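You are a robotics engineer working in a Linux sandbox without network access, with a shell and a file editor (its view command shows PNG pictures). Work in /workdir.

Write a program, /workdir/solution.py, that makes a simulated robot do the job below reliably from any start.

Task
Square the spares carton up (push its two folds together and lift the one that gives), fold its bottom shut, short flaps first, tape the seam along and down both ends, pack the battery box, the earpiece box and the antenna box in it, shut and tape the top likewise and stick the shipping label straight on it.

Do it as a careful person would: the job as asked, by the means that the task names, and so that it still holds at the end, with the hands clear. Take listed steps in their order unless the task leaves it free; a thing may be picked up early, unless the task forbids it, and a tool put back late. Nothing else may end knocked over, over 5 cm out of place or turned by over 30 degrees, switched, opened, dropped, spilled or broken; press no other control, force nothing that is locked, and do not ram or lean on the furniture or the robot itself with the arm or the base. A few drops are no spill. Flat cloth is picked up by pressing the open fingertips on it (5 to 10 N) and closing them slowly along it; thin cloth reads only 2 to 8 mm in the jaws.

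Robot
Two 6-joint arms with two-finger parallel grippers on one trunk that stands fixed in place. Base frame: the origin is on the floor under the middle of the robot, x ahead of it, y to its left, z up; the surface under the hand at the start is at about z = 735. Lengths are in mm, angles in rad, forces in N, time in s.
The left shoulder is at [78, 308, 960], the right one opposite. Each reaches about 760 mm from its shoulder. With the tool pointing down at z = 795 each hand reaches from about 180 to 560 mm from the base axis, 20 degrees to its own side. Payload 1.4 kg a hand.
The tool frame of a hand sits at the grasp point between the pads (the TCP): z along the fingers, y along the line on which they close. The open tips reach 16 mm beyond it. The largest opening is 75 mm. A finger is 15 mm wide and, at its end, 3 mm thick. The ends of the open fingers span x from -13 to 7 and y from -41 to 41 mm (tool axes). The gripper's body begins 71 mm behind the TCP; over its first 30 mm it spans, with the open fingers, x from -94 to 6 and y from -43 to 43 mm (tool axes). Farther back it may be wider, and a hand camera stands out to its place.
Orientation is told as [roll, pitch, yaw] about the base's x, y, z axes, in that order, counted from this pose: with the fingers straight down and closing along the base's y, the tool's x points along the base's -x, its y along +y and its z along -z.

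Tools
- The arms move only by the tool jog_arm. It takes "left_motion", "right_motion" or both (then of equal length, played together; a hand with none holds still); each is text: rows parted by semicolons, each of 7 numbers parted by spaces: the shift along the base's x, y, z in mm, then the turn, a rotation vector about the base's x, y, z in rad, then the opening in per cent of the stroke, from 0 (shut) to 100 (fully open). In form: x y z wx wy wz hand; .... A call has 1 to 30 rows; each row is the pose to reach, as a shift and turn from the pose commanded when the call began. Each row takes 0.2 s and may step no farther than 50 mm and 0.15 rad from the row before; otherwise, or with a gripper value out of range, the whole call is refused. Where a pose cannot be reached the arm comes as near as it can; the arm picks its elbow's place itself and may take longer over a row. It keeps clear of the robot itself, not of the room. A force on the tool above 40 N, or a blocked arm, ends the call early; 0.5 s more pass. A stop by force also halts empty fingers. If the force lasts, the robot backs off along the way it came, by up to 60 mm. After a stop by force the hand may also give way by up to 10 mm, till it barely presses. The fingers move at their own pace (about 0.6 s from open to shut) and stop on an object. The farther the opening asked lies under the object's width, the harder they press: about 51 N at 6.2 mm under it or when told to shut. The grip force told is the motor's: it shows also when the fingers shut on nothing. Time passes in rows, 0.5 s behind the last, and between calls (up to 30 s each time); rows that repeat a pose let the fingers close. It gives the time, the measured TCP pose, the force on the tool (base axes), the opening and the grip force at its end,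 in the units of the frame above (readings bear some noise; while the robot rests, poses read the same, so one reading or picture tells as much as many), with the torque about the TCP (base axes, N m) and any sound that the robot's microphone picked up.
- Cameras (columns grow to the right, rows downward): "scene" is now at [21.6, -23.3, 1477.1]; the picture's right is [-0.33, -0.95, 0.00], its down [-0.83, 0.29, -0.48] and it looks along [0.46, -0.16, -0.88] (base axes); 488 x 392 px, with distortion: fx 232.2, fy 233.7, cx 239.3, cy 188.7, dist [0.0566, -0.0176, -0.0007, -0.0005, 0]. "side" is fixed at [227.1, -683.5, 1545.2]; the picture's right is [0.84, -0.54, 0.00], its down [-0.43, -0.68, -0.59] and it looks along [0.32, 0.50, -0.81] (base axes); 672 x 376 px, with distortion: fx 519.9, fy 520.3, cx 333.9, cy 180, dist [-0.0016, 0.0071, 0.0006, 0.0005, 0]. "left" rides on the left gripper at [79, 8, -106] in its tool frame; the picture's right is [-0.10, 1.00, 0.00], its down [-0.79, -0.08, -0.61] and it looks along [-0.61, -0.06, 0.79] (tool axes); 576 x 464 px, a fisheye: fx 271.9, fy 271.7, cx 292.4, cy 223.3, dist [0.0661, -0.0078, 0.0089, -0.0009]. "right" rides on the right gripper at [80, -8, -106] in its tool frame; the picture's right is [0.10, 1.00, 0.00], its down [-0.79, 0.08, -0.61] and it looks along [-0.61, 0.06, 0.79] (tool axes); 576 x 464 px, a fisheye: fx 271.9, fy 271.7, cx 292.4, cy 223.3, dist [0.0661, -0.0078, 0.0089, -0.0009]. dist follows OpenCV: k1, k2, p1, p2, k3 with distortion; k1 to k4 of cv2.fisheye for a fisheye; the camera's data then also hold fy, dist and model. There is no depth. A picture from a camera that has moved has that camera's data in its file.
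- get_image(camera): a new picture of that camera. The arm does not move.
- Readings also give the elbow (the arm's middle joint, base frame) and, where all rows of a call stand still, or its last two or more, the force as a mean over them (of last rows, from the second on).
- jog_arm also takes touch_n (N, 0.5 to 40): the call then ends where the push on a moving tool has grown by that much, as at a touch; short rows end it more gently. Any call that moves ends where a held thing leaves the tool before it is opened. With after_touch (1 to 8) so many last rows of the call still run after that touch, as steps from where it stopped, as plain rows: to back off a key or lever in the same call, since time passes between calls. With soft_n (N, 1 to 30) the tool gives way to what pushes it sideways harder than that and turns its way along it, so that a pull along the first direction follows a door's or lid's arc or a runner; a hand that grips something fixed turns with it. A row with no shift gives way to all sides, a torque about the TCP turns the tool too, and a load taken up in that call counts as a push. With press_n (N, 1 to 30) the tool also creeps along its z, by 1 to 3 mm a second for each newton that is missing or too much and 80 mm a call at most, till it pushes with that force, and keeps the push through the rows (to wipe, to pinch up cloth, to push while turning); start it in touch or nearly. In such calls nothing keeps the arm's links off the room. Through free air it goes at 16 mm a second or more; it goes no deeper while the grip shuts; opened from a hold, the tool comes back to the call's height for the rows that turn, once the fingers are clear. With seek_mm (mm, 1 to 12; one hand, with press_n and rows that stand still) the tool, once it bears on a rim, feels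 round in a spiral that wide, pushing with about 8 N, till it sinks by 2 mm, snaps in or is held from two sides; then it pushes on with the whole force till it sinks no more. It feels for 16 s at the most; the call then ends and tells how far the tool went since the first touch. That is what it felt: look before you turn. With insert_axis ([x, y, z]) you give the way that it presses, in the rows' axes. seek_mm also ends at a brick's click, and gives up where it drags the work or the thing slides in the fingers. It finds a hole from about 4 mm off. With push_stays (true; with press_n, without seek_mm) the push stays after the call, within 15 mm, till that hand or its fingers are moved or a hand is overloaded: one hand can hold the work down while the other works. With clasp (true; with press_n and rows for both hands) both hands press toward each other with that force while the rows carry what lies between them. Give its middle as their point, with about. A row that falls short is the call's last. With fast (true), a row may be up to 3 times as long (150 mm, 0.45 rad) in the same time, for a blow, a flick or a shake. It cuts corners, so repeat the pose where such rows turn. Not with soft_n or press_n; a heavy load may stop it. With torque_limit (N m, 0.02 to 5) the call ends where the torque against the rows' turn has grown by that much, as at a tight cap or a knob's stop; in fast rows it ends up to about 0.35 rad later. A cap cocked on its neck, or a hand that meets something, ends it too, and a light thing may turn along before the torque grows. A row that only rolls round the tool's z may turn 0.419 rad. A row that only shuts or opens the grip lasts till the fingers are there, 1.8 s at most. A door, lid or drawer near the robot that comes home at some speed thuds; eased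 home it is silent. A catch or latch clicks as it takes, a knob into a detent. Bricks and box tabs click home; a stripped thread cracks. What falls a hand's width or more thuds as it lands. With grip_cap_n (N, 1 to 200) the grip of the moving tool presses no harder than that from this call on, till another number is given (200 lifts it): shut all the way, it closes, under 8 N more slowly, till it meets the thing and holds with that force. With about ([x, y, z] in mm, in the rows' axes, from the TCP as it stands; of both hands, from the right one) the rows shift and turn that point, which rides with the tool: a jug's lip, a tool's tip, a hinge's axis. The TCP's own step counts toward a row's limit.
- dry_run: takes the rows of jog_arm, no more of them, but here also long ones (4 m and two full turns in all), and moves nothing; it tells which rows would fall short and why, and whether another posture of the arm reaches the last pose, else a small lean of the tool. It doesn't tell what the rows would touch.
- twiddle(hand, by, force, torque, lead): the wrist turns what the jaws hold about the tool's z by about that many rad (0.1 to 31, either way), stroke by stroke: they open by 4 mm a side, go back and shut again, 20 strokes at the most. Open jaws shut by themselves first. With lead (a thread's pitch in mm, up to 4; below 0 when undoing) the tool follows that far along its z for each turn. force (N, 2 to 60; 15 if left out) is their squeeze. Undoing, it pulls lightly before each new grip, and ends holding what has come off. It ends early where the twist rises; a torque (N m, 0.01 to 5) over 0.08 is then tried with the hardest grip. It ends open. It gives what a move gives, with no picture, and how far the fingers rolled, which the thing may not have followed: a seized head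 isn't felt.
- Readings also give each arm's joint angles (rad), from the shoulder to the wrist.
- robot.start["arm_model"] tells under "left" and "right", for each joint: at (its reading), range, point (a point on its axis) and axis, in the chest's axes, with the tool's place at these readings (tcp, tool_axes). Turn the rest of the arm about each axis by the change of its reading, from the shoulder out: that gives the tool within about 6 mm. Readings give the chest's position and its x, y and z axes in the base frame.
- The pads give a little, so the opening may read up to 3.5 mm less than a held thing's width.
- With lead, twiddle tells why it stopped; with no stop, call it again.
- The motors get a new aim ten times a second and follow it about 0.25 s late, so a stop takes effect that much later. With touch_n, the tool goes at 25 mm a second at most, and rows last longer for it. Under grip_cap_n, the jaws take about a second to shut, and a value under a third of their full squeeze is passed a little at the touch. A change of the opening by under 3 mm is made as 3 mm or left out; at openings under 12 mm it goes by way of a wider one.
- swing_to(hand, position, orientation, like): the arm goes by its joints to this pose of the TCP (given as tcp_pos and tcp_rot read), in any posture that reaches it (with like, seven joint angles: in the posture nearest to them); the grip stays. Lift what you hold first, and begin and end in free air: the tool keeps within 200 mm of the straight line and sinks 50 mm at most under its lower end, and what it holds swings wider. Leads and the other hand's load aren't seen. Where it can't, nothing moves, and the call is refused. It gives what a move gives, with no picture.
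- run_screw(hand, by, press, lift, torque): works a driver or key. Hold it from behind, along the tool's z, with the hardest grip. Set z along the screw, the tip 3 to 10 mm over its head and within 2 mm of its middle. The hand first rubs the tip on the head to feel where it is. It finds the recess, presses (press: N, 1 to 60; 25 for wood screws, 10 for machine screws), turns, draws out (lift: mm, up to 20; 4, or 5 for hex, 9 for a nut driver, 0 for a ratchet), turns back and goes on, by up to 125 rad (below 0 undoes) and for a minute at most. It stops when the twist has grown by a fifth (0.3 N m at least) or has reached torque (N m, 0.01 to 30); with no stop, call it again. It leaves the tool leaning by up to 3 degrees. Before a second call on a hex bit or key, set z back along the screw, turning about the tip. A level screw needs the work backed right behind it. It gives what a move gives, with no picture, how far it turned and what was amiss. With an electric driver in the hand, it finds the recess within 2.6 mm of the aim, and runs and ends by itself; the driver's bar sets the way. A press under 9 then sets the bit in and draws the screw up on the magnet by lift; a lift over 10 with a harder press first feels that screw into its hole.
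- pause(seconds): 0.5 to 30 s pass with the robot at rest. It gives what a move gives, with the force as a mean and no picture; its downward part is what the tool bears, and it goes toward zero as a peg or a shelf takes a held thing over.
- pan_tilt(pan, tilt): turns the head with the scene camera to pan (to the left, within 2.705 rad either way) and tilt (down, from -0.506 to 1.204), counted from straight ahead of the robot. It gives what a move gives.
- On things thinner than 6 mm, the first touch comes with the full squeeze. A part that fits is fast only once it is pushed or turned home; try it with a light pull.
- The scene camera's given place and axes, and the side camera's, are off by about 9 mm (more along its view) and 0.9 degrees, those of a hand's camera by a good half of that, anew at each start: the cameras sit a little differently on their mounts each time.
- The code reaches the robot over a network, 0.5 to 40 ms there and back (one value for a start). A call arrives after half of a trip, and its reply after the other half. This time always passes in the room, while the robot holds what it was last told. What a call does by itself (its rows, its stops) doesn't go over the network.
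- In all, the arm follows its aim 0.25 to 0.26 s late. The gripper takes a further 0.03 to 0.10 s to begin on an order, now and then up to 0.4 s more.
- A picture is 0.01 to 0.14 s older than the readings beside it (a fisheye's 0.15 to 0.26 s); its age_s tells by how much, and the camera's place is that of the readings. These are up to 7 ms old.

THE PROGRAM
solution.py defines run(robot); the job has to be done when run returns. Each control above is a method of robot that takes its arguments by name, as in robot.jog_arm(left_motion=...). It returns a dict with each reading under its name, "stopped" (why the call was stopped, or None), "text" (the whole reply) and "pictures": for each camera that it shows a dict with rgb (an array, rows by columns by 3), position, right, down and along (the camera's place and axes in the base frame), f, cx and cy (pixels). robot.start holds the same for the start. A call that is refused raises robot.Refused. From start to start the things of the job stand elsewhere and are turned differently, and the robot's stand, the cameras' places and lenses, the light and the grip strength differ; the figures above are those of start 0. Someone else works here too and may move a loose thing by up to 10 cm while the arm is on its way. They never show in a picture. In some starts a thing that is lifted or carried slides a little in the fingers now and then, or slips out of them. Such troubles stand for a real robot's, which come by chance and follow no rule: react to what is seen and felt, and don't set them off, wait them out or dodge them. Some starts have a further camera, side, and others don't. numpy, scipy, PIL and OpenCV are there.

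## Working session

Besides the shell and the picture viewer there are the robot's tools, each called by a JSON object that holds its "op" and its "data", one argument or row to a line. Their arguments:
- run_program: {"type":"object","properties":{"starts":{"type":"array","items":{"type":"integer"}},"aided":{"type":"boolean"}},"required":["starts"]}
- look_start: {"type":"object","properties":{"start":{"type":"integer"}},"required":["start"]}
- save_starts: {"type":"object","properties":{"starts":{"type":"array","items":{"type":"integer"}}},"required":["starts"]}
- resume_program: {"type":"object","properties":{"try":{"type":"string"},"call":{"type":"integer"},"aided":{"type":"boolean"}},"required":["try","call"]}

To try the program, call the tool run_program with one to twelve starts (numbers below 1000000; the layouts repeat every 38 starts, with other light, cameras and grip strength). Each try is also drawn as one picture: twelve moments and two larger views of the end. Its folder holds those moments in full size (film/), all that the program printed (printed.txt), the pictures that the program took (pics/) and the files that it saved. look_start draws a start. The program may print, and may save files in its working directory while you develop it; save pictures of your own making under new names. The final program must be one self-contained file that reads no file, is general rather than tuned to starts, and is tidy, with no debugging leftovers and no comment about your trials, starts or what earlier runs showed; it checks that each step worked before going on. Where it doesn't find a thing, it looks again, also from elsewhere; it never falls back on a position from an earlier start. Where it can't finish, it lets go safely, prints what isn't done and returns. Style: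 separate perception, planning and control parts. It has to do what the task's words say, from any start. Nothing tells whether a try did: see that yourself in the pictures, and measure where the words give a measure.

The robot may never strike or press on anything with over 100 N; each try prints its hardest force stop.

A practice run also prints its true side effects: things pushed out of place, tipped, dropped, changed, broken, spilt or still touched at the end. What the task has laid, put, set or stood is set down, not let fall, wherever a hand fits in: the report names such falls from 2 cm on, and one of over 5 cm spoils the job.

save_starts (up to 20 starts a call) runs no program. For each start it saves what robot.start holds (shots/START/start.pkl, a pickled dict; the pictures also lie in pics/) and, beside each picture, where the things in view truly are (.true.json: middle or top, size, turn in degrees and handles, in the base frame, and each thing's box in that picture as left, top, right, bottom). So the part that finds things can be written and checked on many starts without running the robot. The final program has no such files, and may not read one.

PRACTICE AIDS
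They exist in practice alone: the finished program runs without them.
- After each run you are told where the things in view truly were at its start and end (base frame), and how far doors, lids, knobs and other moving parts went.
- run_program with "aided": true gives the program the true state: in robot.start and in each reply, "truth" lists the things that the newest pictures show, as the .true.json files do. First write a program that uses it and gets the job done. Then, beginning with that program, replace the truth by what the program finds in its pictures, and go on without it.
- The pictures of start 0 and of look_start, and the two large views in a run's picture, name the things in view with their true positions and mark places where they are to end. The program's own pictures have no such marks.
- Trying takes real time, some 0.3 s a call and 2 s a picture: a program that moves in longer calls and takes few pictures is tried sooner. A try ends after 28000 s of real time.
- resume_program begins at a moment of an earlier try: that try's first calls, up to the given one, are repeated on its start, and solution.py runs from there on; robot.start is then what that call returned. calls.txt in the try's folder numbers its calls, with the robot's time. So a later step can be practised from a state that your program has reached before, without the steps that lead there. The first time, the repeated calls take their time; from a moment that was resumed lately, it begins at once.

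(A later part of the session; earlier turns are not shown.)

```bash
cd /workdir; wc -l src/*; sed -n 1,430p src/job.py
```

```text
   219 src/control.py
    93 src/eyes.py
   266 src/geometry.py
   803 src/job.py
   525 src/perception.py
   831 src/planning.py
   252 src/things.py
  2989 total
from eyes import *

# ======================================================================================================================
# The steps of the job
# ======================================================================================================================

FINGERTIPS = Load(TIP * EZ)
BOX_SQUEEZE = 22.0


def succeeds(action):
    try:
        action()
    except Failed as trouble:
        print(f'Trouble: {trouble}.')
        return False
    return True


class Job:
    """Each step looks first, and returns True if it finds its work done; else it does the next part of that work."""

    def __init__(self, robot):
        self.arms = Arms(robot)
        self.eyes = Eyes(robot, self.arms)
        self.things = self.arms.things
        self.layout = self.grip = self.grasp = self.gun_spot = self.carried = None
        self.unfolded, self.overfolded, self.packed, self.unchecked = set(), [], set(), None
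        self.tries, self.effort = 0, 1.0
        self.misreading = -6.0                          # of the roller's height, as the gun gives in the fingers

    def plan(self):
        """What is to be done, the step that does it, and how many turns it may take."""
        return [('look the table over', self.survey, 4),
                ('move the tape gun aside', lambda: self.move_gun(self.layout.aside), 8),
                ('square the carton up', self.square_up, 18),
                ('stand the carton on end', self.stand_up, 10),
                ('fold the bottom shut', self.fold_shut, 18),
                ('tape the bottom', self.tape, 14),
                ('turn the carton over', self.turn_over, 10),
                ('pack the boxes', self.pack, 20),
                ('fold the top shut', self.fold_shut, 18),
                ('tape the top', self.tape, 14),
                ('stick the label on', self.label, 9),
                ('put the tape gun back', lambda: self.move_gun(self.layout.back), 8)]

    def repeat(self, step, turns):
        self.tries = 0
        for _ in range(turns):
            try:
                if step():
                    return True
            except Failed as trouble:
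                print(f'Trouble: {trouble}.')
                self.let_go()
        return False

    def let_go(self):
        """Frees both hands. What fails is tried once more after the rest."""
        parts = [self.arms.relax, partial(self.free, 'left'), partial(self.free, 'right')]
        for part in [part for part in parts if not succeeds(part)]:
            succeeds(part)

    def free(self, hand):
        """A hand opens only once it has set down what it carries."""
        {'left': self.put_box_back, 'right': self.put_gun_back}[hand]()
        if not self.arms.at_rest(hand):
            self.arms.release(hand)
            self.arms.draw_back(hand)
            self.arms.rest([hand])

    def stand_clear(self):
        self.arms.rest()
        return True

    @property
    def carton(self):
        return self.things['carton']

    @property
    def table(self):
        return self.things['table']

    # Looking ----------------------------------------------------------------------------------------------------------

    def survey(self):
        if 'scene' not in self.eyes.mounts:
            self.eyes.calibrate_head()
        table = self.eyes.find('table', find_table)
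        leaflet = self.eyes.search(lambda picture: find_leaflet(picture, table))
        if leaflet:
            self.things['leaflet'] = leaflet
        self.see_feeder()
        for hand in HANDS:
            if hand not in self.eyes.mounts:
                self.eyes.calibrate_arm(hand, self.see_flat)
        fixed = self.arms.obstacles('table', 'gun', 'carton', *BOX_SIZES)
        self.layout = Layout(table, fixed, self.see_gun(), self.see_flat())
        self.see_boxes()
        return True

    def see_feeder(self):
        guess = Feeder(self.table.x + 350, self.table.y - 170, 0)
        return self.eyes.find('feeder', lambda picture: find_feeder(picture, guess, 200, self.table))

    def see_gun(self):
        guess = Gun(self.table.x + 210, self.table.y - 820, 0)
        return self.eyes.find('gun', lambda picture: find_gun(picture, guess, 200, range(-48, 97, 8), self.table))

    def see_flat(self):
        guess = Tube(self.table.x + 190, self.table.y - 430, -90)
        return self.eyes.find('carton', lambda picture: find_flat(picture, guess, 200, range(-180, 0, 6), self.table))

    def see_box(self, name):
        """A box as the head sees it; failing that, as behind the carton, the left hand looks down on it."""
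        def finder(picture):
            box = find_box(picture, Box(self.table.x + 190, self.table.y - 190, 0, name), 300, self.table)
            return box if box and not is_hidden(picture, box, self.carton) else None

        box, last = self.eyes.search(finder), self.things.get(name)
        if last and not box:
            outward = unit(EZ + 0.3 * unit(np.r_[last.xy - self.carton.xy, 0]))
            box = find_box(self.eyes.look_at('left', last.origin, outward, 330), last, 150, self.table)
        return self.eyes.note(name, box)

    def see_boxes(self):
        return [self.see_box(name) for name in BOX_SIZES if name not in self.packed]

    def see_carton(self, *guesses, turn=20):
        """The carton in the likeliest of these states, each given with its doubts."""
        return self.eyes.find('carton', lambda picture: find_likeliest(picture, guesses, turn, self.table))

    def see_lying(self):
        tube = self.carton
        angles = range(2, 107, 8) if tube.angle > 10 else [2]
        return self.see_carton(*[(replace(tube, angle=angle), {}) for angle in angles])

    def see_standing(self):
        doubts = {side: range(-15, 106, 10) for side in self.unfolded}
        self.unfolded = set()
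        return self.see_carton((self.carton, doubts))

    # Moving things on the table ---------------------------------------------------------------------------------------

    def drag(self, ways, name, force):
        """The hands bear on a thing with their fingertips and take it along."""
        def aims(stations, down, onward=0.0):
            return {hand: [way.aim(i, 0, onward * unit(way.tip(i) - way.tip(i - 1) + 1e-6) - down * EZ)
                           for i in stations] for hand, way in ways.items()}

        for hand, way in ways.items():
            self.arms.loads[hand] = FINGERTIPS
            self.arms.travel(hand, workable(way, f'drag the {name}').aim(0, 0))
        self.eyes.confirm(name, hand if len(ways) == 1 else None)
        last = len(way.p) - 1
        self.arms.go(step=8, **aims([1], 0))
        self.arms.go(rise=2.5, **aims([1, 1], force))
        level = self.arms.point(hand)[2]
        for i in range(2, last):
            self.arms.go(step=10, turn=0.05, **aims([i], force, 0.45 * force + 0.2))
            if self.arms.point(hand)[2] < level - 15:
                raise Failed(f'the fingertips slipped off the {name}')
        self.arms.go(step=15, **aims([last - 1, last], 0))
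        self.arms.loads.update(dict.fromkeys(ways, Load()))

    def drag_carton(self, spot):
        self.drag(shut_dragging_ways(self.carton, spot, self.arms.obstacles('carton')), 'carton', 5)
        self.things['carton'] = self.carton.put(spot)

    def park_box(self, keep_out):
        """Slides one box out of the way or into reach; False if none needs it."""
        boxes = self.see_boxes()
        moves = parking_moves(boxes, keep_out, self.arms.obstacles('table', *BOX_SIZES), self.layout)
        if moves:
            self.slide_box(*moves[0])
        return bool(moves)

    def slide_box(self, box, goal):
        """By its sides or, where the fingers have no room there, by its top."""
        obstacles = self.arms.around('left', box.name)
        way = sliding_way(box, goal, obstacles)
        if way.score > 0.1:
            self.grip_box(box, way)
            self.arms.go(step=12, left=[way.aim(i) for i in CARRYING])
            self.arms.go(step=15, cap=200, left=[Aim(grip=(box.size[1] + 14) / STROKE)] * 3 + [way.aim(-1)])
        else:
            self.drag({'left': box_dragging_way(box, goal, obstacles)}, box.name, 4)
        self.things[box.name] = goal

    def grip_box(self, box, way):
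        opening = opening_for(box, self.arms.obstacles(box.name))
        self.arms.travel('left', workable(way, f'take the {box.name}').aim(0, opening))
        self.eyes.confirm(box.name, 'left')
        self.arms.go(step=12, left=way.aim(1))
        self.arms.jaws('left', *[0] * 10, cap=BOX_SQUEEZE)
        self.check_box(box, 10)

    def check_box(self, box, slack=4):
        if np.abs(self.arms.width('left') + 1 - box.size[1:]).min() > slack:
            raise Failed(f'the {box.name} is not between the fingers')

    def pinch(self, way):
        """The left hand comes down over an upright flap and shuts on it."""
        self.arms.travel('left', way.aim(0, 60))
        self.arms.go(step=15, left=way.aim(1))
        self.arms.jaws('left', 30, 10, 0, 0, 0, cap=200)
        self.check_pinch()

    def check_pinch(self):
        if not 1 < self.arms.width('left') < 7:
            raise Failed('the flap is not between the fingers')

    def unpinch(self):
        self.arms.go(left=[Aim(push=ZERO)] + [Aim(grip=grip) for grip in (15, 30, 45, 60)])
        aim = self.arms.aims['left']
        self.arms.go(step=15, left=Aim(aim.p - 45 * aim.R[:, 2] + 15 * EZ))

    def tow(self, spot):
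        way = workable(towing_way(self.carton, spot, self.arms.around('left', 'carton')), 'tow the carton')
        self.pinch(way)
        self.things['carton'] = self.carton.put(spot)
        self.arms.go(step=10, turn=0.04, left=[way.aim(i, push=0.8 * EZ) for i in CARRYING])
        self.unpinch()

    # The tape gun -----------------------------------------------------------------------------------------------------

    def take_gun(self, way):
        gun = self.things['gun']
        self.arms.travel('right', workable(way, 'take the tape gun').aim(0, 60))
        self.eyes.confirm('gun', 'right')
        self.arms.go(step=15, right=way.aim(1))
        self.arms.go(cap=200, right=[Aim(grip=grip) for grip in (40, 30, 0, 0, 0)])
        self.check_gun()
        self.grip, self.grasp, self.gun_spot = gun.local(way.p[1]), gun.R.T @ way.R[1], self.things.pop('gun')
        self.arms.loads['right'] = Load((Gun.ROLLER - self.grip) @ self.grasp, (Gun.BALANCE - self.grip) @ self.grasp,
                                        Gun.WEIGHT, gun_balls(self.grasp, self.grip))
        self.arms.go(step=10, right=Aim(way.p[1] + 25 * EZ))
        self.check_gun()

    def check_gun(self):
        if not 17 < self.arms.width('right') < 27:
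            raise Failed("the tape gun's handle is not between the fingers")

    def put_gun(self, spot):
        p, R = spot.world(self.grip), spot.R @ self.grasp
        self.arms.go(turn=0.08, right=Aim(p + 25 * EZ, R))
        self.arms.go(step=8, right=Aim(p))
        self.arms.loads['right'], self.things['gun'], self.grasp = Load(), spot, None
        self.arms.go(right=[Aim(), Aim(), Aim(grip=30), Aim(grip=45), Aim(grip=60), Aim(), Aim(p + 55 * EZ)])

    def put_gun_back(self):
        if self.grasp is not None and self.arms.width('right') < 10:
            self.grasp = None
        if self.grasp is not None:
            spot = self.gun_spot
            self.arms.go(right=[Aim(push=ZERO), Aim(self.arms.aims['right'].p + 20 * EZ)])
            self.arms.travel('right', Aim(spot.world(self.grip) + 55 * EZ, spot.R @ self.grasp))
            self.put_gun(spot)

    def move_gun(self, spot, leeway=18):
        gun, obstacles = self.see_gun(), self.arms.around('right', 'gun')
        if gun.near(spot, leeway, leeway / 2):
            return True
        way = gun_moving_way(gun, spot, obstacles)
        if way.score < 0.1 and gun.yaw > -10 and gun_moving_way(gun, gun, obstacles).score < 0.1:
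            return self.drag({'right': gun_nudging_way(gun, obstacles)}, 'gun', 0)
        self.take_gun(way)
        self.put_gun(spot)

    # Squaring the carton up -------------------------------------------------------------------------------------------

    def square_up(self):
        tube = self.see_lying()
        if tube.angle > 87:
            return True
        if tube.angle < 10:
            if self.park_box(self.layout.keep_out(tube)):
                return False
            if not self.layout.suits(tube):
                stop = self.layout.next_stop(tube)
                self.drag(flat_dragging_ways(tube, stop, self.arms.obstacles('carton')), 'carton', 5)
                self.things['carton'] = tube.put(stop)
                return False
        line, score = squaring_line(tube, self.arms.obstacles('carton'))
        if score < -0.15:
            raise Failed('the hands have no room to square the carton up')
        try:
            self.raise_wall(line)
        except Stopped:
            self.effort *= 0.85
            raise
        self.overfold(line)

    def raise_wall(self, tube):
        """Pushes the two folds together and lifts the one that gives."""
        arms, rows = self.arms, raising_rows(np.clip(tube.angle - 4, 2, 80), self.effort, self.tries)
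        angle, force, lag, lean = rows[0]
        arms.travel('left', backing_aim(tube, 25, 60))
        arms.travel('right', raising_aim(tube, angle, 25, lag - 60, lean))
        self.eyes.confirm('carton')
        self.things['carton'] = replace(self.carton, angle=92)
        for out, push, down in ((18, 0, 3), (2, 3, 3), (2, 0.3 * force, 6), (2, 0.6 * force, 7)):
            arms.go(step=8, rise=2, left=backing_aim(tube, out, 0, push=push * tube.a - down * EZ),
                    right=raising_aim(tube, angle, out, lag + 3, lean, -push * tube.a - 2 * EZ * (angle < 10)))
            self.check_folds(tube, angle)
        for i, row in enumerate(rows):
            self.push_folds(tube, *row)
            if norm(arms.point('right') - arms.point('left')) > norm(fold_span(row[0])) + 35:
                for row in rows[i::-1]:
                    self.push_folds(tube, *row)
                self.effort, self.tries = min(1.08 * self.effort, 1.17), self.tries + 1
                raise Failed('the fold does not give')

    def push_folds(self, tube, angle, force, lag, lean):
        self.arms.go(step=4 if angle < 12 else 10, rise=2.5, left=Aim(push=force * tube.a - (3 + force / 6) * EZ),
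                     right=raising_aim(tube, angle, 2 + 0.4 * lag, lag, lean, -force * tube.a))
        self.check_folds(tube, angle)

    def check_folds(self, tube, angle):
        if (self.arms.point('right') - self.arms.point('left')) @ tube.a < fold_span(angle)[0] - 45:
            raise Failed('a fingertip slipped off its fold')

    def overfold(self, tube):
        """Holds the wall far beyond square for a while, so that it springs back to square."""
        arms = self.arms
        arms.go(turn=0.07, left=backing_aim(tube, 3, 3, 1.5, 2 * tube.a - 3 * EZ))
        arms.go(step=10, right=[overfolding_aim(tube, *row) for row in ((100, 2), (110, 2), (118, 2), (119, 1, 5))])
        arms.pause(20)
        p = arms.aims['left'].p
        arms.go(step=15, left=[Aim(push=ZERO), Aim(p - 40 * tube.a + 30 * EZ), Aim(p - 120 * tube.a + 200 * EZ)])
        arms.go(step=10, right=overfolding_aim(tube, 137, 1, 4.5))
        arms.pause(25)
        arms.go(step=10, right=[overfolding_aim(tube, angle) for angle in range(130, 60, -10)])
        arms.go(right=Aim(arms.aims['right'].p + 30 * tube.a + 50 * EZ))

    def stand_up(self):
        """Pinches the upper bottom flap, and stands the carton on its top flaps."""
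        arms, spot = self.arms, self.layout.standing
        if isinstance(self.carton, Carton):
            fallen = self.layout.flat.toward(spot, 0.5), {'angle': (80, 90, 100)}
            return isinstance(self.see_carton((self.carton, {}), fallen, turn=30), Carton)
        if not self.square_up():
            return False
        tube, obstacles = self.carton, self.arms.around('left', 'carton')
        spot = choose(around(spot, (-20, 0, 20), range(-60, 31, 30), (-15, 0, 10)), lambda carton: (
            room([carton], arms.obstacles('carton', 'table')) / 20, tipping_way(tube, carton, obstacles).score + 0.3))
        way = tipping_way(tube, spot, obstacles)
        if way.score <= 0:
            return self.drag({'right': tube_nudging_way(tube, self.arms.around('right', 'carton'))}, 'carton', 0)
        arms.travel('left', way.aim(0, 70))
        arms.go(step=15, cap=200, left=[way.aim(1)] + [Aim(grip=25)] * 3)
        self.things['carton'] = spot
        arms.go(left=[Aim(*between((way.p[1], way.R[1]), (way.p[2], way.R[2]), share), grip)
                      for share, grip in ((0.25, 18), (0.5, 12), (0.75, 6), (1, 0), (1, 0), (1, 0))])
        self.check_pinch()
        arms.go(step=12, turn=0.05, left=[way.aim(i, push=row[4] * EZ) for i, row in enumerate(TIPPING[1:], 3)])
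        arms.go(step=15, left=[Aim(grip=grip, push=ZERO) for grip in (8, 16, 24, 32, 40)] + [way.aim(-1)])

    # Folding flaps ----------------------------------------------------------------------------------------------------

    def fold_shut(self):
        carton = self.see_standing()
        taping_spot = self.layout.taping[carton.rim]
        standing = [side for side in SHORT_FLAPS if not self.lies_flat(side)]
        if standing and carton.back < 30:
            way = short_folding_way(carton, standing[0], self.arms.around('right', 'carton'))
            spot = carton if way.score > 0.2 else self.layout.folding(carton, self.arms.obstacles('carton', 'table'))
            if way.score > 0 and carton.near(spot, 15, 4):
                self.fold_short_flap(standing[0], way)
            else:
                self.tow(spot)
        elif carton.back < 30 and not carton.near(taping_spot, 20, 5):
            self.tow(taping_spot)
        else:
            return self.fold_long_flaps()

    def lies_flat(self, side):
        """A short flap that springs back too far would jam the long ones, so it is overfolded again if in doubt."""
        times = self.overfolded.count(side)
        return times > 0 and getattr(self.carton, side) > np.interp(times, (1, 2, 3), (87.5, 79, 66))

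    def fold_short_flap(self, side, way):
        arms, angle = self.arms, getattr(self.carton, side)
        first = min(1 + np.abs(SHORT_FOLD[1:] - angle).argmin(), ON_TIPS)
        arms.loads['right'] = FINGERTIPS
        arms.travel('right', Aim(way.p[first] + 28 * EZ, way.R[first], 0))
        self.unfolded.add(side)
        if first < ON_TIPS:
            arms.go(step=8, right=[way.aim(i, push=-7 * EZ) for i in range(first, ON_TIPS)])
            tip = way.tip(ON_TIPS) * vec(1, 1, 0) + arms.point('right') * EZ
            if tip[2] > way.tip(ON_TIPS - 1)[2] + 15:
                raise Failed(f'the {side} flap does not give')
            arms.go(rise=3, right=[tip_aim(tip, way.R[i], push=-2.5 * EZ) for i in (ON_TIPS - 1, ON_TIPS)])
        self.overfold_flap(side, way)
        arms.go(right=[way.aim(i, push=ZERO) for i in range(len(SHORT_FOLD) - 2, ON_TIPS - 4, -1)])
        self.things['carton'] = replace(self.carton, **{side: 88})

    def overfold_flap(self, side, way):
        """Holds a short flap far beyond flat for a while, so that it springs back to flat."""
        arms, down = self.arms, np.interp(SHORT_FOLD, (100, 145), (3, 6.5))
        for i in (ON_TIPS + 1, ON_TIPS + 2):
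            for force in range(3, 17, 3):
                arms.go(step=8, right=way.aim(i, push=-force * EZ))
                if arms.point('right')[2] < way.tip(i)[2] + 5:
                    break
            else:
                raise Failed(f'the {side} flap is stuck')
        arms.go(step=8, turn=0.06, right=[way.aim(i, push=-down[i] * EZ) for i in range(ON_TIPS + 3, len(down))])
        arms.pause(10)
        self.overfolded.append(side)

    def fold_long_flaps(self):
        standing = [side for side in LONG_FLAPS if getattr(self.carton, side) < 33]
        if standing:
            self.fold_long_flap(standing[0])
        return not standing

    def fold_long_flap(self, side):
        arms, outward = self.arms, self.carton.crease(side)[1][:, 0]
        way = workable(long_folding_way(self.carton, side, self.arms.around('left', 'carton')), 'fold a long flap')
        down = np.interp(LONG_FOLD, (0, 25, 45, 60, 90), (10, 11, 9, 14, 14))
        inward = np.interp(LONG_FOLD, (0, 10, 20, 45), (0, 3, 3, 0))
        arms.travel('left', way.aim(0, 0))
        self.unfolded.add(side)
        aims = [way.aim(i, 0, -down[i] * EZ - inward[i] * outward) for i in range(len(down))]
        for first, last in ((1, 1), (2, 4), (5, 5), (6, 6), (7, 9)):
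            arms.go(step=10, turn=0.07, left=aims[first:last + 1])
            if arms.point('left')[2] > way.tip(last)[2] + (18 if last < 9 else 25):
                self.overfolded = []
                raise Failed(f'the {side} flap does not give')
```

```bash
cd /workdir; sed -n 430,803p src/job.py
```

```text
                raise Failed(f'the {side} flap does not give')
        if arms.point('left')[2] < self.carton.rim - 15:
            raise Failed(f'the fingertips slipped off the {side} flap')
        arms.pause(6)
        arms.go(left=[Aim(push=ZERO), Aim(way.p[-1] + 45 * EZ + 5 * outward),
                      Aim(way.p[-1] + 95 * EZ + 15 * outward, way.R[-3])])
        self.things['carton'], self.unfolded = replace(self.carton, **{side: 52}), set()

    # Taping -----------------------------------------------------------------------------------------------------------

    def tape(self):
        ajar = replace(self.carton, front=52, back=52), {side: (10, 52) for side in self.unfolded}
        carton, spot = self.see_carton(ajar, (self.carton.shut(), {})), self.layout.taping[self.carton.rim]
        self.unfolded = set()
        if carton.front > 80 and self.is_taped():
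            return True
        if not self.fold_long_flaps():
            return False
        if not self.layout.suits_taping(carton):
            return self.drag_carton(spot)
        way = gun_way(self.see_gun(), self.arms.around('right', 'gun'))
        if way.score < 0.15 and not self.move_gun(self.layout.ready, 6):
            return False
        self.take_gun(way)
        self.arms.go(right=Aim(self.arms.aims['right'].p + 60 * EZ))
        self.check_gun()
        self.hold_seam()
        self.tries += 1
        Taping(self, vec((0, 6, 2), ZERO, (0, -6, 0))[self.tries % 3]).run()
        self.put_gun_back()

    def is_taped(self):
        """The head sees the seam and the left end; the right hand has to look at the right end."""
        carton, picture, edge = self.carton, self.eyes.picture(), HALF_LONG - 8
        if (taped_share(picture, carton, (-edge, 0, 4), (edge, 0, 4)) < 0.94
                or taped_share(picture, carton, (-HALF_LONG, 0, -6), (-HALF_LONG, 0, -38)) < 0.85):
            return False
        picture = self.eyes.look_at('right', carton.at(HALF_LONG, 0, -25), carton.a, 200, 0.8)
        carton = find_again(picture, carton)
        return taped_share(picture, carton, (HALF_LONG, 0, -6), (HALF_LONG, 0, -38)) > 0.85

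    def hold_seam(self):
        way = workable(seam_holding_way(self.carton, self.arms.obstacles('carton')), 'hold the long flaps')
        self.arms.travel('left', way.aim(0, 100))
        self.eyes.confirm('carton')
        self.unfolded.update(LONG_FLAPS)
        self.arms.go(step=12, left=[way.aim(1, push=-3 * EZ), way.aim(2, push=-8 * EZ)])
        if self.arms.point('left')[2] > self.carton.rim - 15:
            self.arms.go(left=Aim(push=-22 * EZ))
        if not -15 < self.arms.point('left')[2] - self.carton.rim < 30:
            raise Failed('the long flaps are not held flat')
        self.things['carton'], self.unfolded = self.carton.shut(), set()

    # Turning the carton over ------------------------------------------------------------------------------------------

    def turn_over(self):
        upright, spot = self.layout.packing, self.layout.rolling
        carton = self.see_carton((spot.put(self.carton), {}), turn=25)
        roll = find_roll(self.eyes.picture(), carton)
        if roll == 180:
            self.things['carton'], self.overfolded = upright.put(carton), []
        elif roll == 90:
            lying = Block(vec(carton.x, carton.y, TABLE + HALF_WIDE), carton.R @ rx(-90), TALL_HALF)
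            self.roll([lying] + rolling_blocks(spot, upright)[ON_SIDE:])
        elif carton.near(spot, 22, 8):
            self.roll(rolling_blocks(carton, upright))
        else:
            self.drag_carton(spot)
        return roll == 180

    def roll(self, blocks):
        """Clasps the end walls near an upper edge, and rolls the carton over backward between the fingers."""
        def aims(stations, force):
            return {hand: [way.aim(i, 0, TOWARD_MIDDLE[hand] * force * blocks[i].R[:, 0] - downs[i] * EZ)
                           for i in stations] for hand, way in ways.items()}

        def apart(i, out, back):
            return {hand: Aim(way.p[i] - TOWARD_MIDDLE[hand] * out * blocks[i].R[:, 0] - back * way.R[i][:, 2],
                              way.R[i], 0, ZERO) for hand, way in ways.items()}

        arms, obstacles, downs = self.arms, self.arms.obstacles('carton'), [row[4] for row in ROLLING[-len(blocks):]]
        ways = {hand: workable(clasping_way(hand, blocks, obstacles), 'turn the carton over') for hand in HANDS}
        for hand, aim in apart(0, 25, 0).items():
            arms.loads[hand] = Load(13 * EZ)
            arms.travel(hand, aim)
        arms.go(step=8, rise=2.5, **{hand: aims([0], 0)[hand] + aims([0], 10)[hand] for hand in HANDS})
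        for last in range(1, len(blocks)):
            if min(abs(arms.force(hand) @ blocks[last - 1].R[:, 0]) for hand in HANDS) < 2.5:
                raise Failed('the carton slipped out of the clasp')
            arms.go(step=12, turn=0.05, **aims([last], 10))
        arms.go(**aims([last], 0))
        arms.go(step=15, **apart(last, 12, 35))
        arms.loads.update(dict.fromkeys(HANDS, Load()))
        self.things['carton'] = self.layout.packing

    # Packing ----------------------------------------------------------------------------------------------------------

    def pack(self):
        if self.unchecked:
            self.look_inside(self.see_standing())
        if len(self.packed) == len(BOX_SIZES):
            return True
        carton, boxes, self.unchecked = self.see_standing(), self.see_boxes(), None
        box, spot = boxes[0], self.layout.filling(carton, boxes)
        if not carton.near(spot, 12, 4):
            return self.tow(spot)
        way = grasping_way(box, self.arms.around('left', box.name))
        if way.score < 0.05 and self.park_box([carton.body()]):
            return False
        self.take_box(box, way)
        self.put_box(box, self.carton)
        self.look_inside(self.carton)

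    def take_box(self, box, way):
        """Lifts a box, and takes it over the carton with room for it to swing down in the fingers."""
        arms, (length, width, height) = self.arms, box.size
        self.grip_box(box, way)
        self.check_box(box)
        level = box.world(grid((15 - length / 2, 0, length / 2 - 15), [0], [height / 2]).T)
        middles = np.r_[level, [way.tip(1) - (length - FROM_END - width / 2) * EZ]]
        arms.loads['left'] = Load(balls=np.c_[(middles - way.p[1]) @ way.R[1], [width / 2 + 3] * 4])
        self.carried, self.unchecked = (self.things.pop(box.name), way), box.name
        arms.go(step=15, left=way.aim(0))
        self.check_box(box)
        arms.travel('left', packing_aim(self.carton, ENTRY, 0, HOVER))
        self.check_box(box)
        self.eyes.confirm('carton')
        self.things['carton'] = find_again(self.eyes.picture(), self.carton)

    def put_box_back(self):
        """Lays a box that is still in the fingers back on the table."""
        arms, (box, way) = self.arms, self.carried or (None, None)
        if box and arms.width('left') > 15:
            if norm(self.carton.local(arms.point('left'))[:2]) < HALF_WIDE:
                arms.go(step=15, left=[packing_aim(self.carton, ENTRY, 0, z, push=ZERO)
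                                       for z in np.linspace(max(arms.point('left')[2], 780), HOVER, 4)])
            aims = laying_aims(box, way)
            arms.travel('left', aims[0])
            arms.go(step=10, left=aims + [Aim()] * 2 + [Aim(grip=(box.size[1] + 14) / STROKE)] * 3 + [way.aim(0)])
            self.things[box.name] = box
        self.carried = None

    def put_box(self, box, carton):
        """Sets a box on the floor and, gripped anew at its end, takes it to its lane, clear of the short flaps."""
        def aims(*stations):
            return [packing_aim(carton, *station) for station in stations]

        def along():
            return carton.local(arms.point('left'))[0]

        arms, side, still = self.arms, BOX_SIDES[box.name], [Aim()] * 2
        loose = [Aim(grip=(arms.width('left') + 10) / STROKE)] * 4
        arms.go(step=15, left=aims((ENTRY, 0, 950), (ENTRY, 0, 880), (ENTRY, 0, 800)))
        for lane in side * INNER_LANE + vec(0, 9, -9):
            arms.go(step=8, left=aims((46, lane, 795, None, ZERO), (46, lane, 760), (46, lane, 753, None, -1.5 * EZ)))
            if arms.point('left')[2] < 768:
                break
        if arms.point('left')[2] > 792:
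            raise Failed(f'the {box.name} does not come down flat')
        arms.loads['left'], self.carried, end = Load(), None, along() + FROM_END
        arms.go(step=6, left=loose + aims((end - 7, lane, 756, None, ZERO)) + still + [Aim(grip=0)] * 5)
        near, outer = max(along() - end + max(FAR_END, box.size[0] / 2) - 2, NEAREST), side * OUTER_LANE or lane
        arms.go(step=6, left=aims((near, lane, 760), (near, outer, 766)))
        if along() > near + 7:
            arms.go(rise=1, left=Aim(push=EZ - 2 * carton.a))
        arms.go(step=6, left=aims((near, outer, 760, None, ZERO)) + still + loose)
        arms.go(step=12, cap=200, left=aims((near, outer, 785), (NEAREST, 0, 800)))
        if side > 0:
            arms.go(step=8, left=[Aim(grip=0)] * 3 + aims((NEAREST, 0, 755), (NEAREST - 8, 0, 755)))
            self.spread()
            arms.go(step=12, left=aims((NEAREST, 0, 800)))
        arms.go(step=18, left=aims((ENTRY, 0, 805), (ENTRY, 0, 880), (ENTRY, 0, 965)))

    def spread(self):
        """The fingers push two boxes apart, in steps so short that they stop before they crush them on the walls."""
        for grip in np.arange(24, 75, 4.5):
            self.arms.jaws('left', grip, grip)
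            if self.arms.width('left') < grip * STROKE - 0.8:
                break
        self.arms.jaws('left', *[grip - 20] * 3)

    def look_inside(self, carton):
        """Notes whether the box that was carried last lies in the carton."""
        if is_inside(self.eyes.look_at('left', carton.at(0, 0, -75), EZ, 320), carton, self.unchecked):
            self.packed, self.unchecked = self.packed | {self.unchecked}, None

    # Labelling --------------------------------------------------------------------------------------------------------

    def label(self):
        carton = self.see_carton((self.carton, {}))
        label = find_label(self.eyes.picture(), carton)
        if label:
            self.press_label(label)
            return True
        feeder = self.see_feeder()
        ways = partial(labelling_ways, feeder, obstacles=self.arms.obstacles('feeder', 'carton'))
        spot = self.layout.labelling(carton, ways)
        if not carton.near(spot, 15, 5):
            return self.drag_carton(spot)
        peeling, laying = ways(carton)
        self.peel_label(workable(peeling, 'take the label'), feeder.a)
        self.lay_label(workable(laying, 'lay the label'))

    def peel_label(self, way, onward):
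        """The fingers reach farther after each miss, and draw back if they catch the feeder's plate as well."""
        arms, deeper = self.arms, min(7 * self.tries, 14)
        arms.travel('left', way.aim(0, 30))
        arms.go(step=8, cap=200, left=way.aim(1))
        self.tries += 1
        for depth in range(deeper, -15, -7):
            arms.go(step=8, left=[Aim(grip=30)] * 3 + [Aim(way.p[2] + depth * onward)])
            arms.jaws('left', 15, 8, 0, 0, 0)
            if arms.width('left') < 1.5:
                return arms.go(step=8, left=[way.aim(i) for i in range(3, len(PEELING))])
        raise Failed('the label is not between the fingers')

    def lay_label(self, laying):
        """The left hand drapes the label on the carton, and lets go once the right one holds it down."""
        arms = self.arms
        arms.loads['left'] = Load(balls=vec((0, 0, 50, 45), (0, 0, 85, 45)))
        arms.travel('left', laying.aim(0), step=30, turn=0.1)
        arms.go(step=5, left=[laying.aim(i) for i in range(1, 6)])
        arms.loads['left'] = Load()
        way = self.dab(self.carton.at(35, LABEL_LANE, 4))
        arms.go(step=4, left=[laying.aim(6, 14)] * 4 + [laying.aim(7), laying.aim(8)])
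        arms.go(step=15, right=[Aim(push=ZERO), way.aim(-1)])

    def dab(self, point):
        """The right fingertips come down on a point and press on it."""
        way = workable(pressing_way('right', point[None], self.arms.around('right', 'carton')), 'press the label')
        self.arms.travel('right', way.aim(0, 0))
        self.arms.go(step=8, right=[way.aim(1), way.aim(1, push=-8 * EZ), Aim()])
        return way

    def press_label(self, label):
        points = label.world(grid((46, 23, 0, -23, -46), [0], [label.z - TABLE]).T)
        way = workable(pressing_way('right', points, self.arms.around('right', 'carton')), 'press the label')
        self.arms.travel('right', way.aim(0, 0))
        for i in range(1, len(points) + 1):
            above = Aim(way.p[i] + 14 * EZ, way.R[i], 0, ZERO)
            self.arms.go(step=10, right=[above, way.aim(i), way.aim(i, push=-8 * EZ), Aim(), Aim(push=ZERO), above])
        self.arms.go(right=way.aim(-1))


class Taping:
    """One run of the gun: up the right end, along the seam and down the left end, where the blade cuts the tape.

    A station is the roller's place along the seam and above the rim, the gun's lean, and its push along a and down.
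    The roller cannot be seen on the right end, so runs that follow a miss climb it a little aside and higher.
    """
    WALL, TOP = HALF_LONG + ROLLER_RADIUS, 4 + ROLLER_RADIUS

    def __init__(self, job, aside):
        self.job, self.arms, self.grasp, self.aside, self.lead = job, job.arms, job.grasp, aside, ZERO
        self.carton = replace(job.carton, rim=job.carton.rim + job.misreading)
        self.low = -52 if job.carton.rim == RIM_BOTTOM_UP else -40

    def place(self, along, up, lean, push=0.0, down=0.0):
        """Where the roller is to be read: under a push, the wrist bends aside by more than its motors tell."""
        return vec(along, -2.5 - 0.25 * push, up) + self.aside * (along > HALF_LONG)

    def aim(self, along, up, lean, push=0.0, down=0.0):
        """A carton that has given way to the roller is pushed the less for it."""
        push = min(push + 0.11 * max(-self.job.carton.local(self.carton.origin)[0] - 3, 0), 0) if push < -1 else push
        along, across, up = self.place(along, up, lean, push) + self.lead
        return roller_aim(self.carton, self.grasp, along, up, lean, across, push * self.carton.a - down * EZ)

    def roller(self):
        return self.carton.local(self.arms.point('right', (Gun.ROLLER - Gun.GRIP) @ self.grasp))

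    def move(self, *stations, step=8):
        """Goes through stations and tells what was heard. The next move makes up for the roller's drift."""
        self.arms.sounds = ''
        self.arms.go(step=step, turn=0.05, rise=2.5, right=[self.aim(*station) for station in stations])
        self.job.check_gun()
        free = np.abs(self.arms.aims['right'].push @ self.carton.R) < 2
        self.lead = np.clip(self.lead + 0.6 * free * self.miss(stations[-1]), -25, vec(25 * free[2], 25, 25))
        return self.arms.sounds

    def miss(self, station):
        return self.place(*station) - self.roller()

    def check(self, station):
        if norm(self.miss(station)) > 40:
            raise Failed('the roller does not bear on the carton')

    def sight(self):
        """Finds how far the roller really is to the side of the seam, as the gun sags in the fingers."""
        self.arms.travel('right', self.aim(90, 51, 14))
        self.job.check_gun()
        self.see_seam()
        (p, R), expected, across = self.arms.pose('right'), self.carton.world(self.roller()), self.carton.b
        seen = self.job.eyes.search(lambda picture: find_roller(picture, expected, R @ self.grasp.T), hands=())
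        if seen is None:
            raise Failed('the roller was not found')
        seen = expected + (seen - expected) @ across * across
        self.grasp = self.grasp @ Rotation.align_vectors([(expected - p) @ R], [(seen - p) @ R])[0].as_matrix()

    def see_seam(self):
        self.carton = self.carton.put(find_again(self.job.eyes.picture(), self.job.carton.put(self.carton)))

    def settle(self, *stations):
        """Goes through stations and stays at the last till the roller is on the seam, as the carton may give way."""
        self.move(*stations)
        for _ in range(2):
            self.see_seam()
            if abs(self.miss(stations[-1])[1]) < 5:
                break
            self.move(stations[-1])
        self.check(stations[-1])

    def climb(self):
        wall, low = self.WALL, self.low - 2
        self.move((wall + 30, 51, 14), (wall + 25, low, 14), step=20)
        self.move((wall + 16, low, 14))
        self.settle((wall + 3, low, 14), (wall, self.low, 14, -6.5))
        for up in (-30, -12):
            self.settle((wall, up, 15, -6.5))
        if self.roller()[2] < -11:
            self.move((wall, -8, 15, -6.5))
        self.move((wall, -8, 16), (wall + 3, 24, 20), (HALF_LONG - 4, 26, 24), (HALF_LONG - 4, self.TOP, 26, 0, 3))
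        self.carton = replace(self.carton, rim=self.carton.rim + np.clip(self.roller()[2] - self.TOP, -12, 14))
        self.job.misreading = np.clip(self.carton.rim - self.job.carton.rim, -12, 0)
        self.settle((HALF_LONG - 8, self.TOP, 26, 0, 7))

    def cross(self, *places):
        for along in places:
            station = along, self.TOP, np.interp(along, (-100, 50, 115), (42, 35, 26)), -0.5, 7.5
            self.move(station)
            self.check(station)

    def descend(self):
        wall = -self.WALL
        for along in (-112, -128, -140, -152):
            self.move((along, self.TOP, 42, 0, 6.5))
            if self.roller()[2] < -3:
                break
        self.lead = 6 * EY
        self.move((wall - 6, -18, 43))
        self.move((wall - 3, -18, 43))
        for station in (wall, -20, 43, 6.5, 1.5), (wall, -34, 44, 6.5, 1), (wall, self.low, 44, 6.5, 1):
            self.move(station)
            self.check(station)
        for lean in range(41, 25, -3):
            if 'snap' in self.move((wall, self.low, lean, 6.5, 1)):
                break
        self.move((wall, self.low, lean), (wall - 25, self.low + 4, 35), step=15)

    def run(self):
        arms, a, b = self.arms, self.carton.a, self.carton.b
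        way = workable(side_holding_way(self.job.carton, arms.obstacles('carton')), 'hold the carton')
        self.sight()
        self.climb()
        self.cross(90, 50)
        p = arms.aims['left'].p
        arms.go(left=[Aim(p - 20 * a, push=ZERO), Aim(p + 25 * EZ - 80 * a + 30 * b)])
        arms.travel('left', Aim(way.p[2] + 60 * EZ + 90 * b - 40 * a, way.R[2], 0))
        self.see_seam()
        self.cross(10, -35, -80)
        arms.go(left=[Aim(way.p[2] + 40 * EZ + 30 * b), way.aim(2), way.aim(2, push=-22 * EZ)])
        self.descend()
        arms.go(left=[Aim(push=ZERO), Aim(way.p[2] + 30 * EZ + 40 * b)])
        arms.rest(['left'])
        self.move((-self.WALL - 35, 50, 35), step=15)


def run(robot):
    job = Job(robot)
    plan = job.plan()
    while plan and job.repeat(*plan[0][1:]):
        plan.pop(0)
    if plan:
        print('Not done:', '; '.join(what for what, _, _ in plan))
    job.repeat(job.stand_clear, 2)
```

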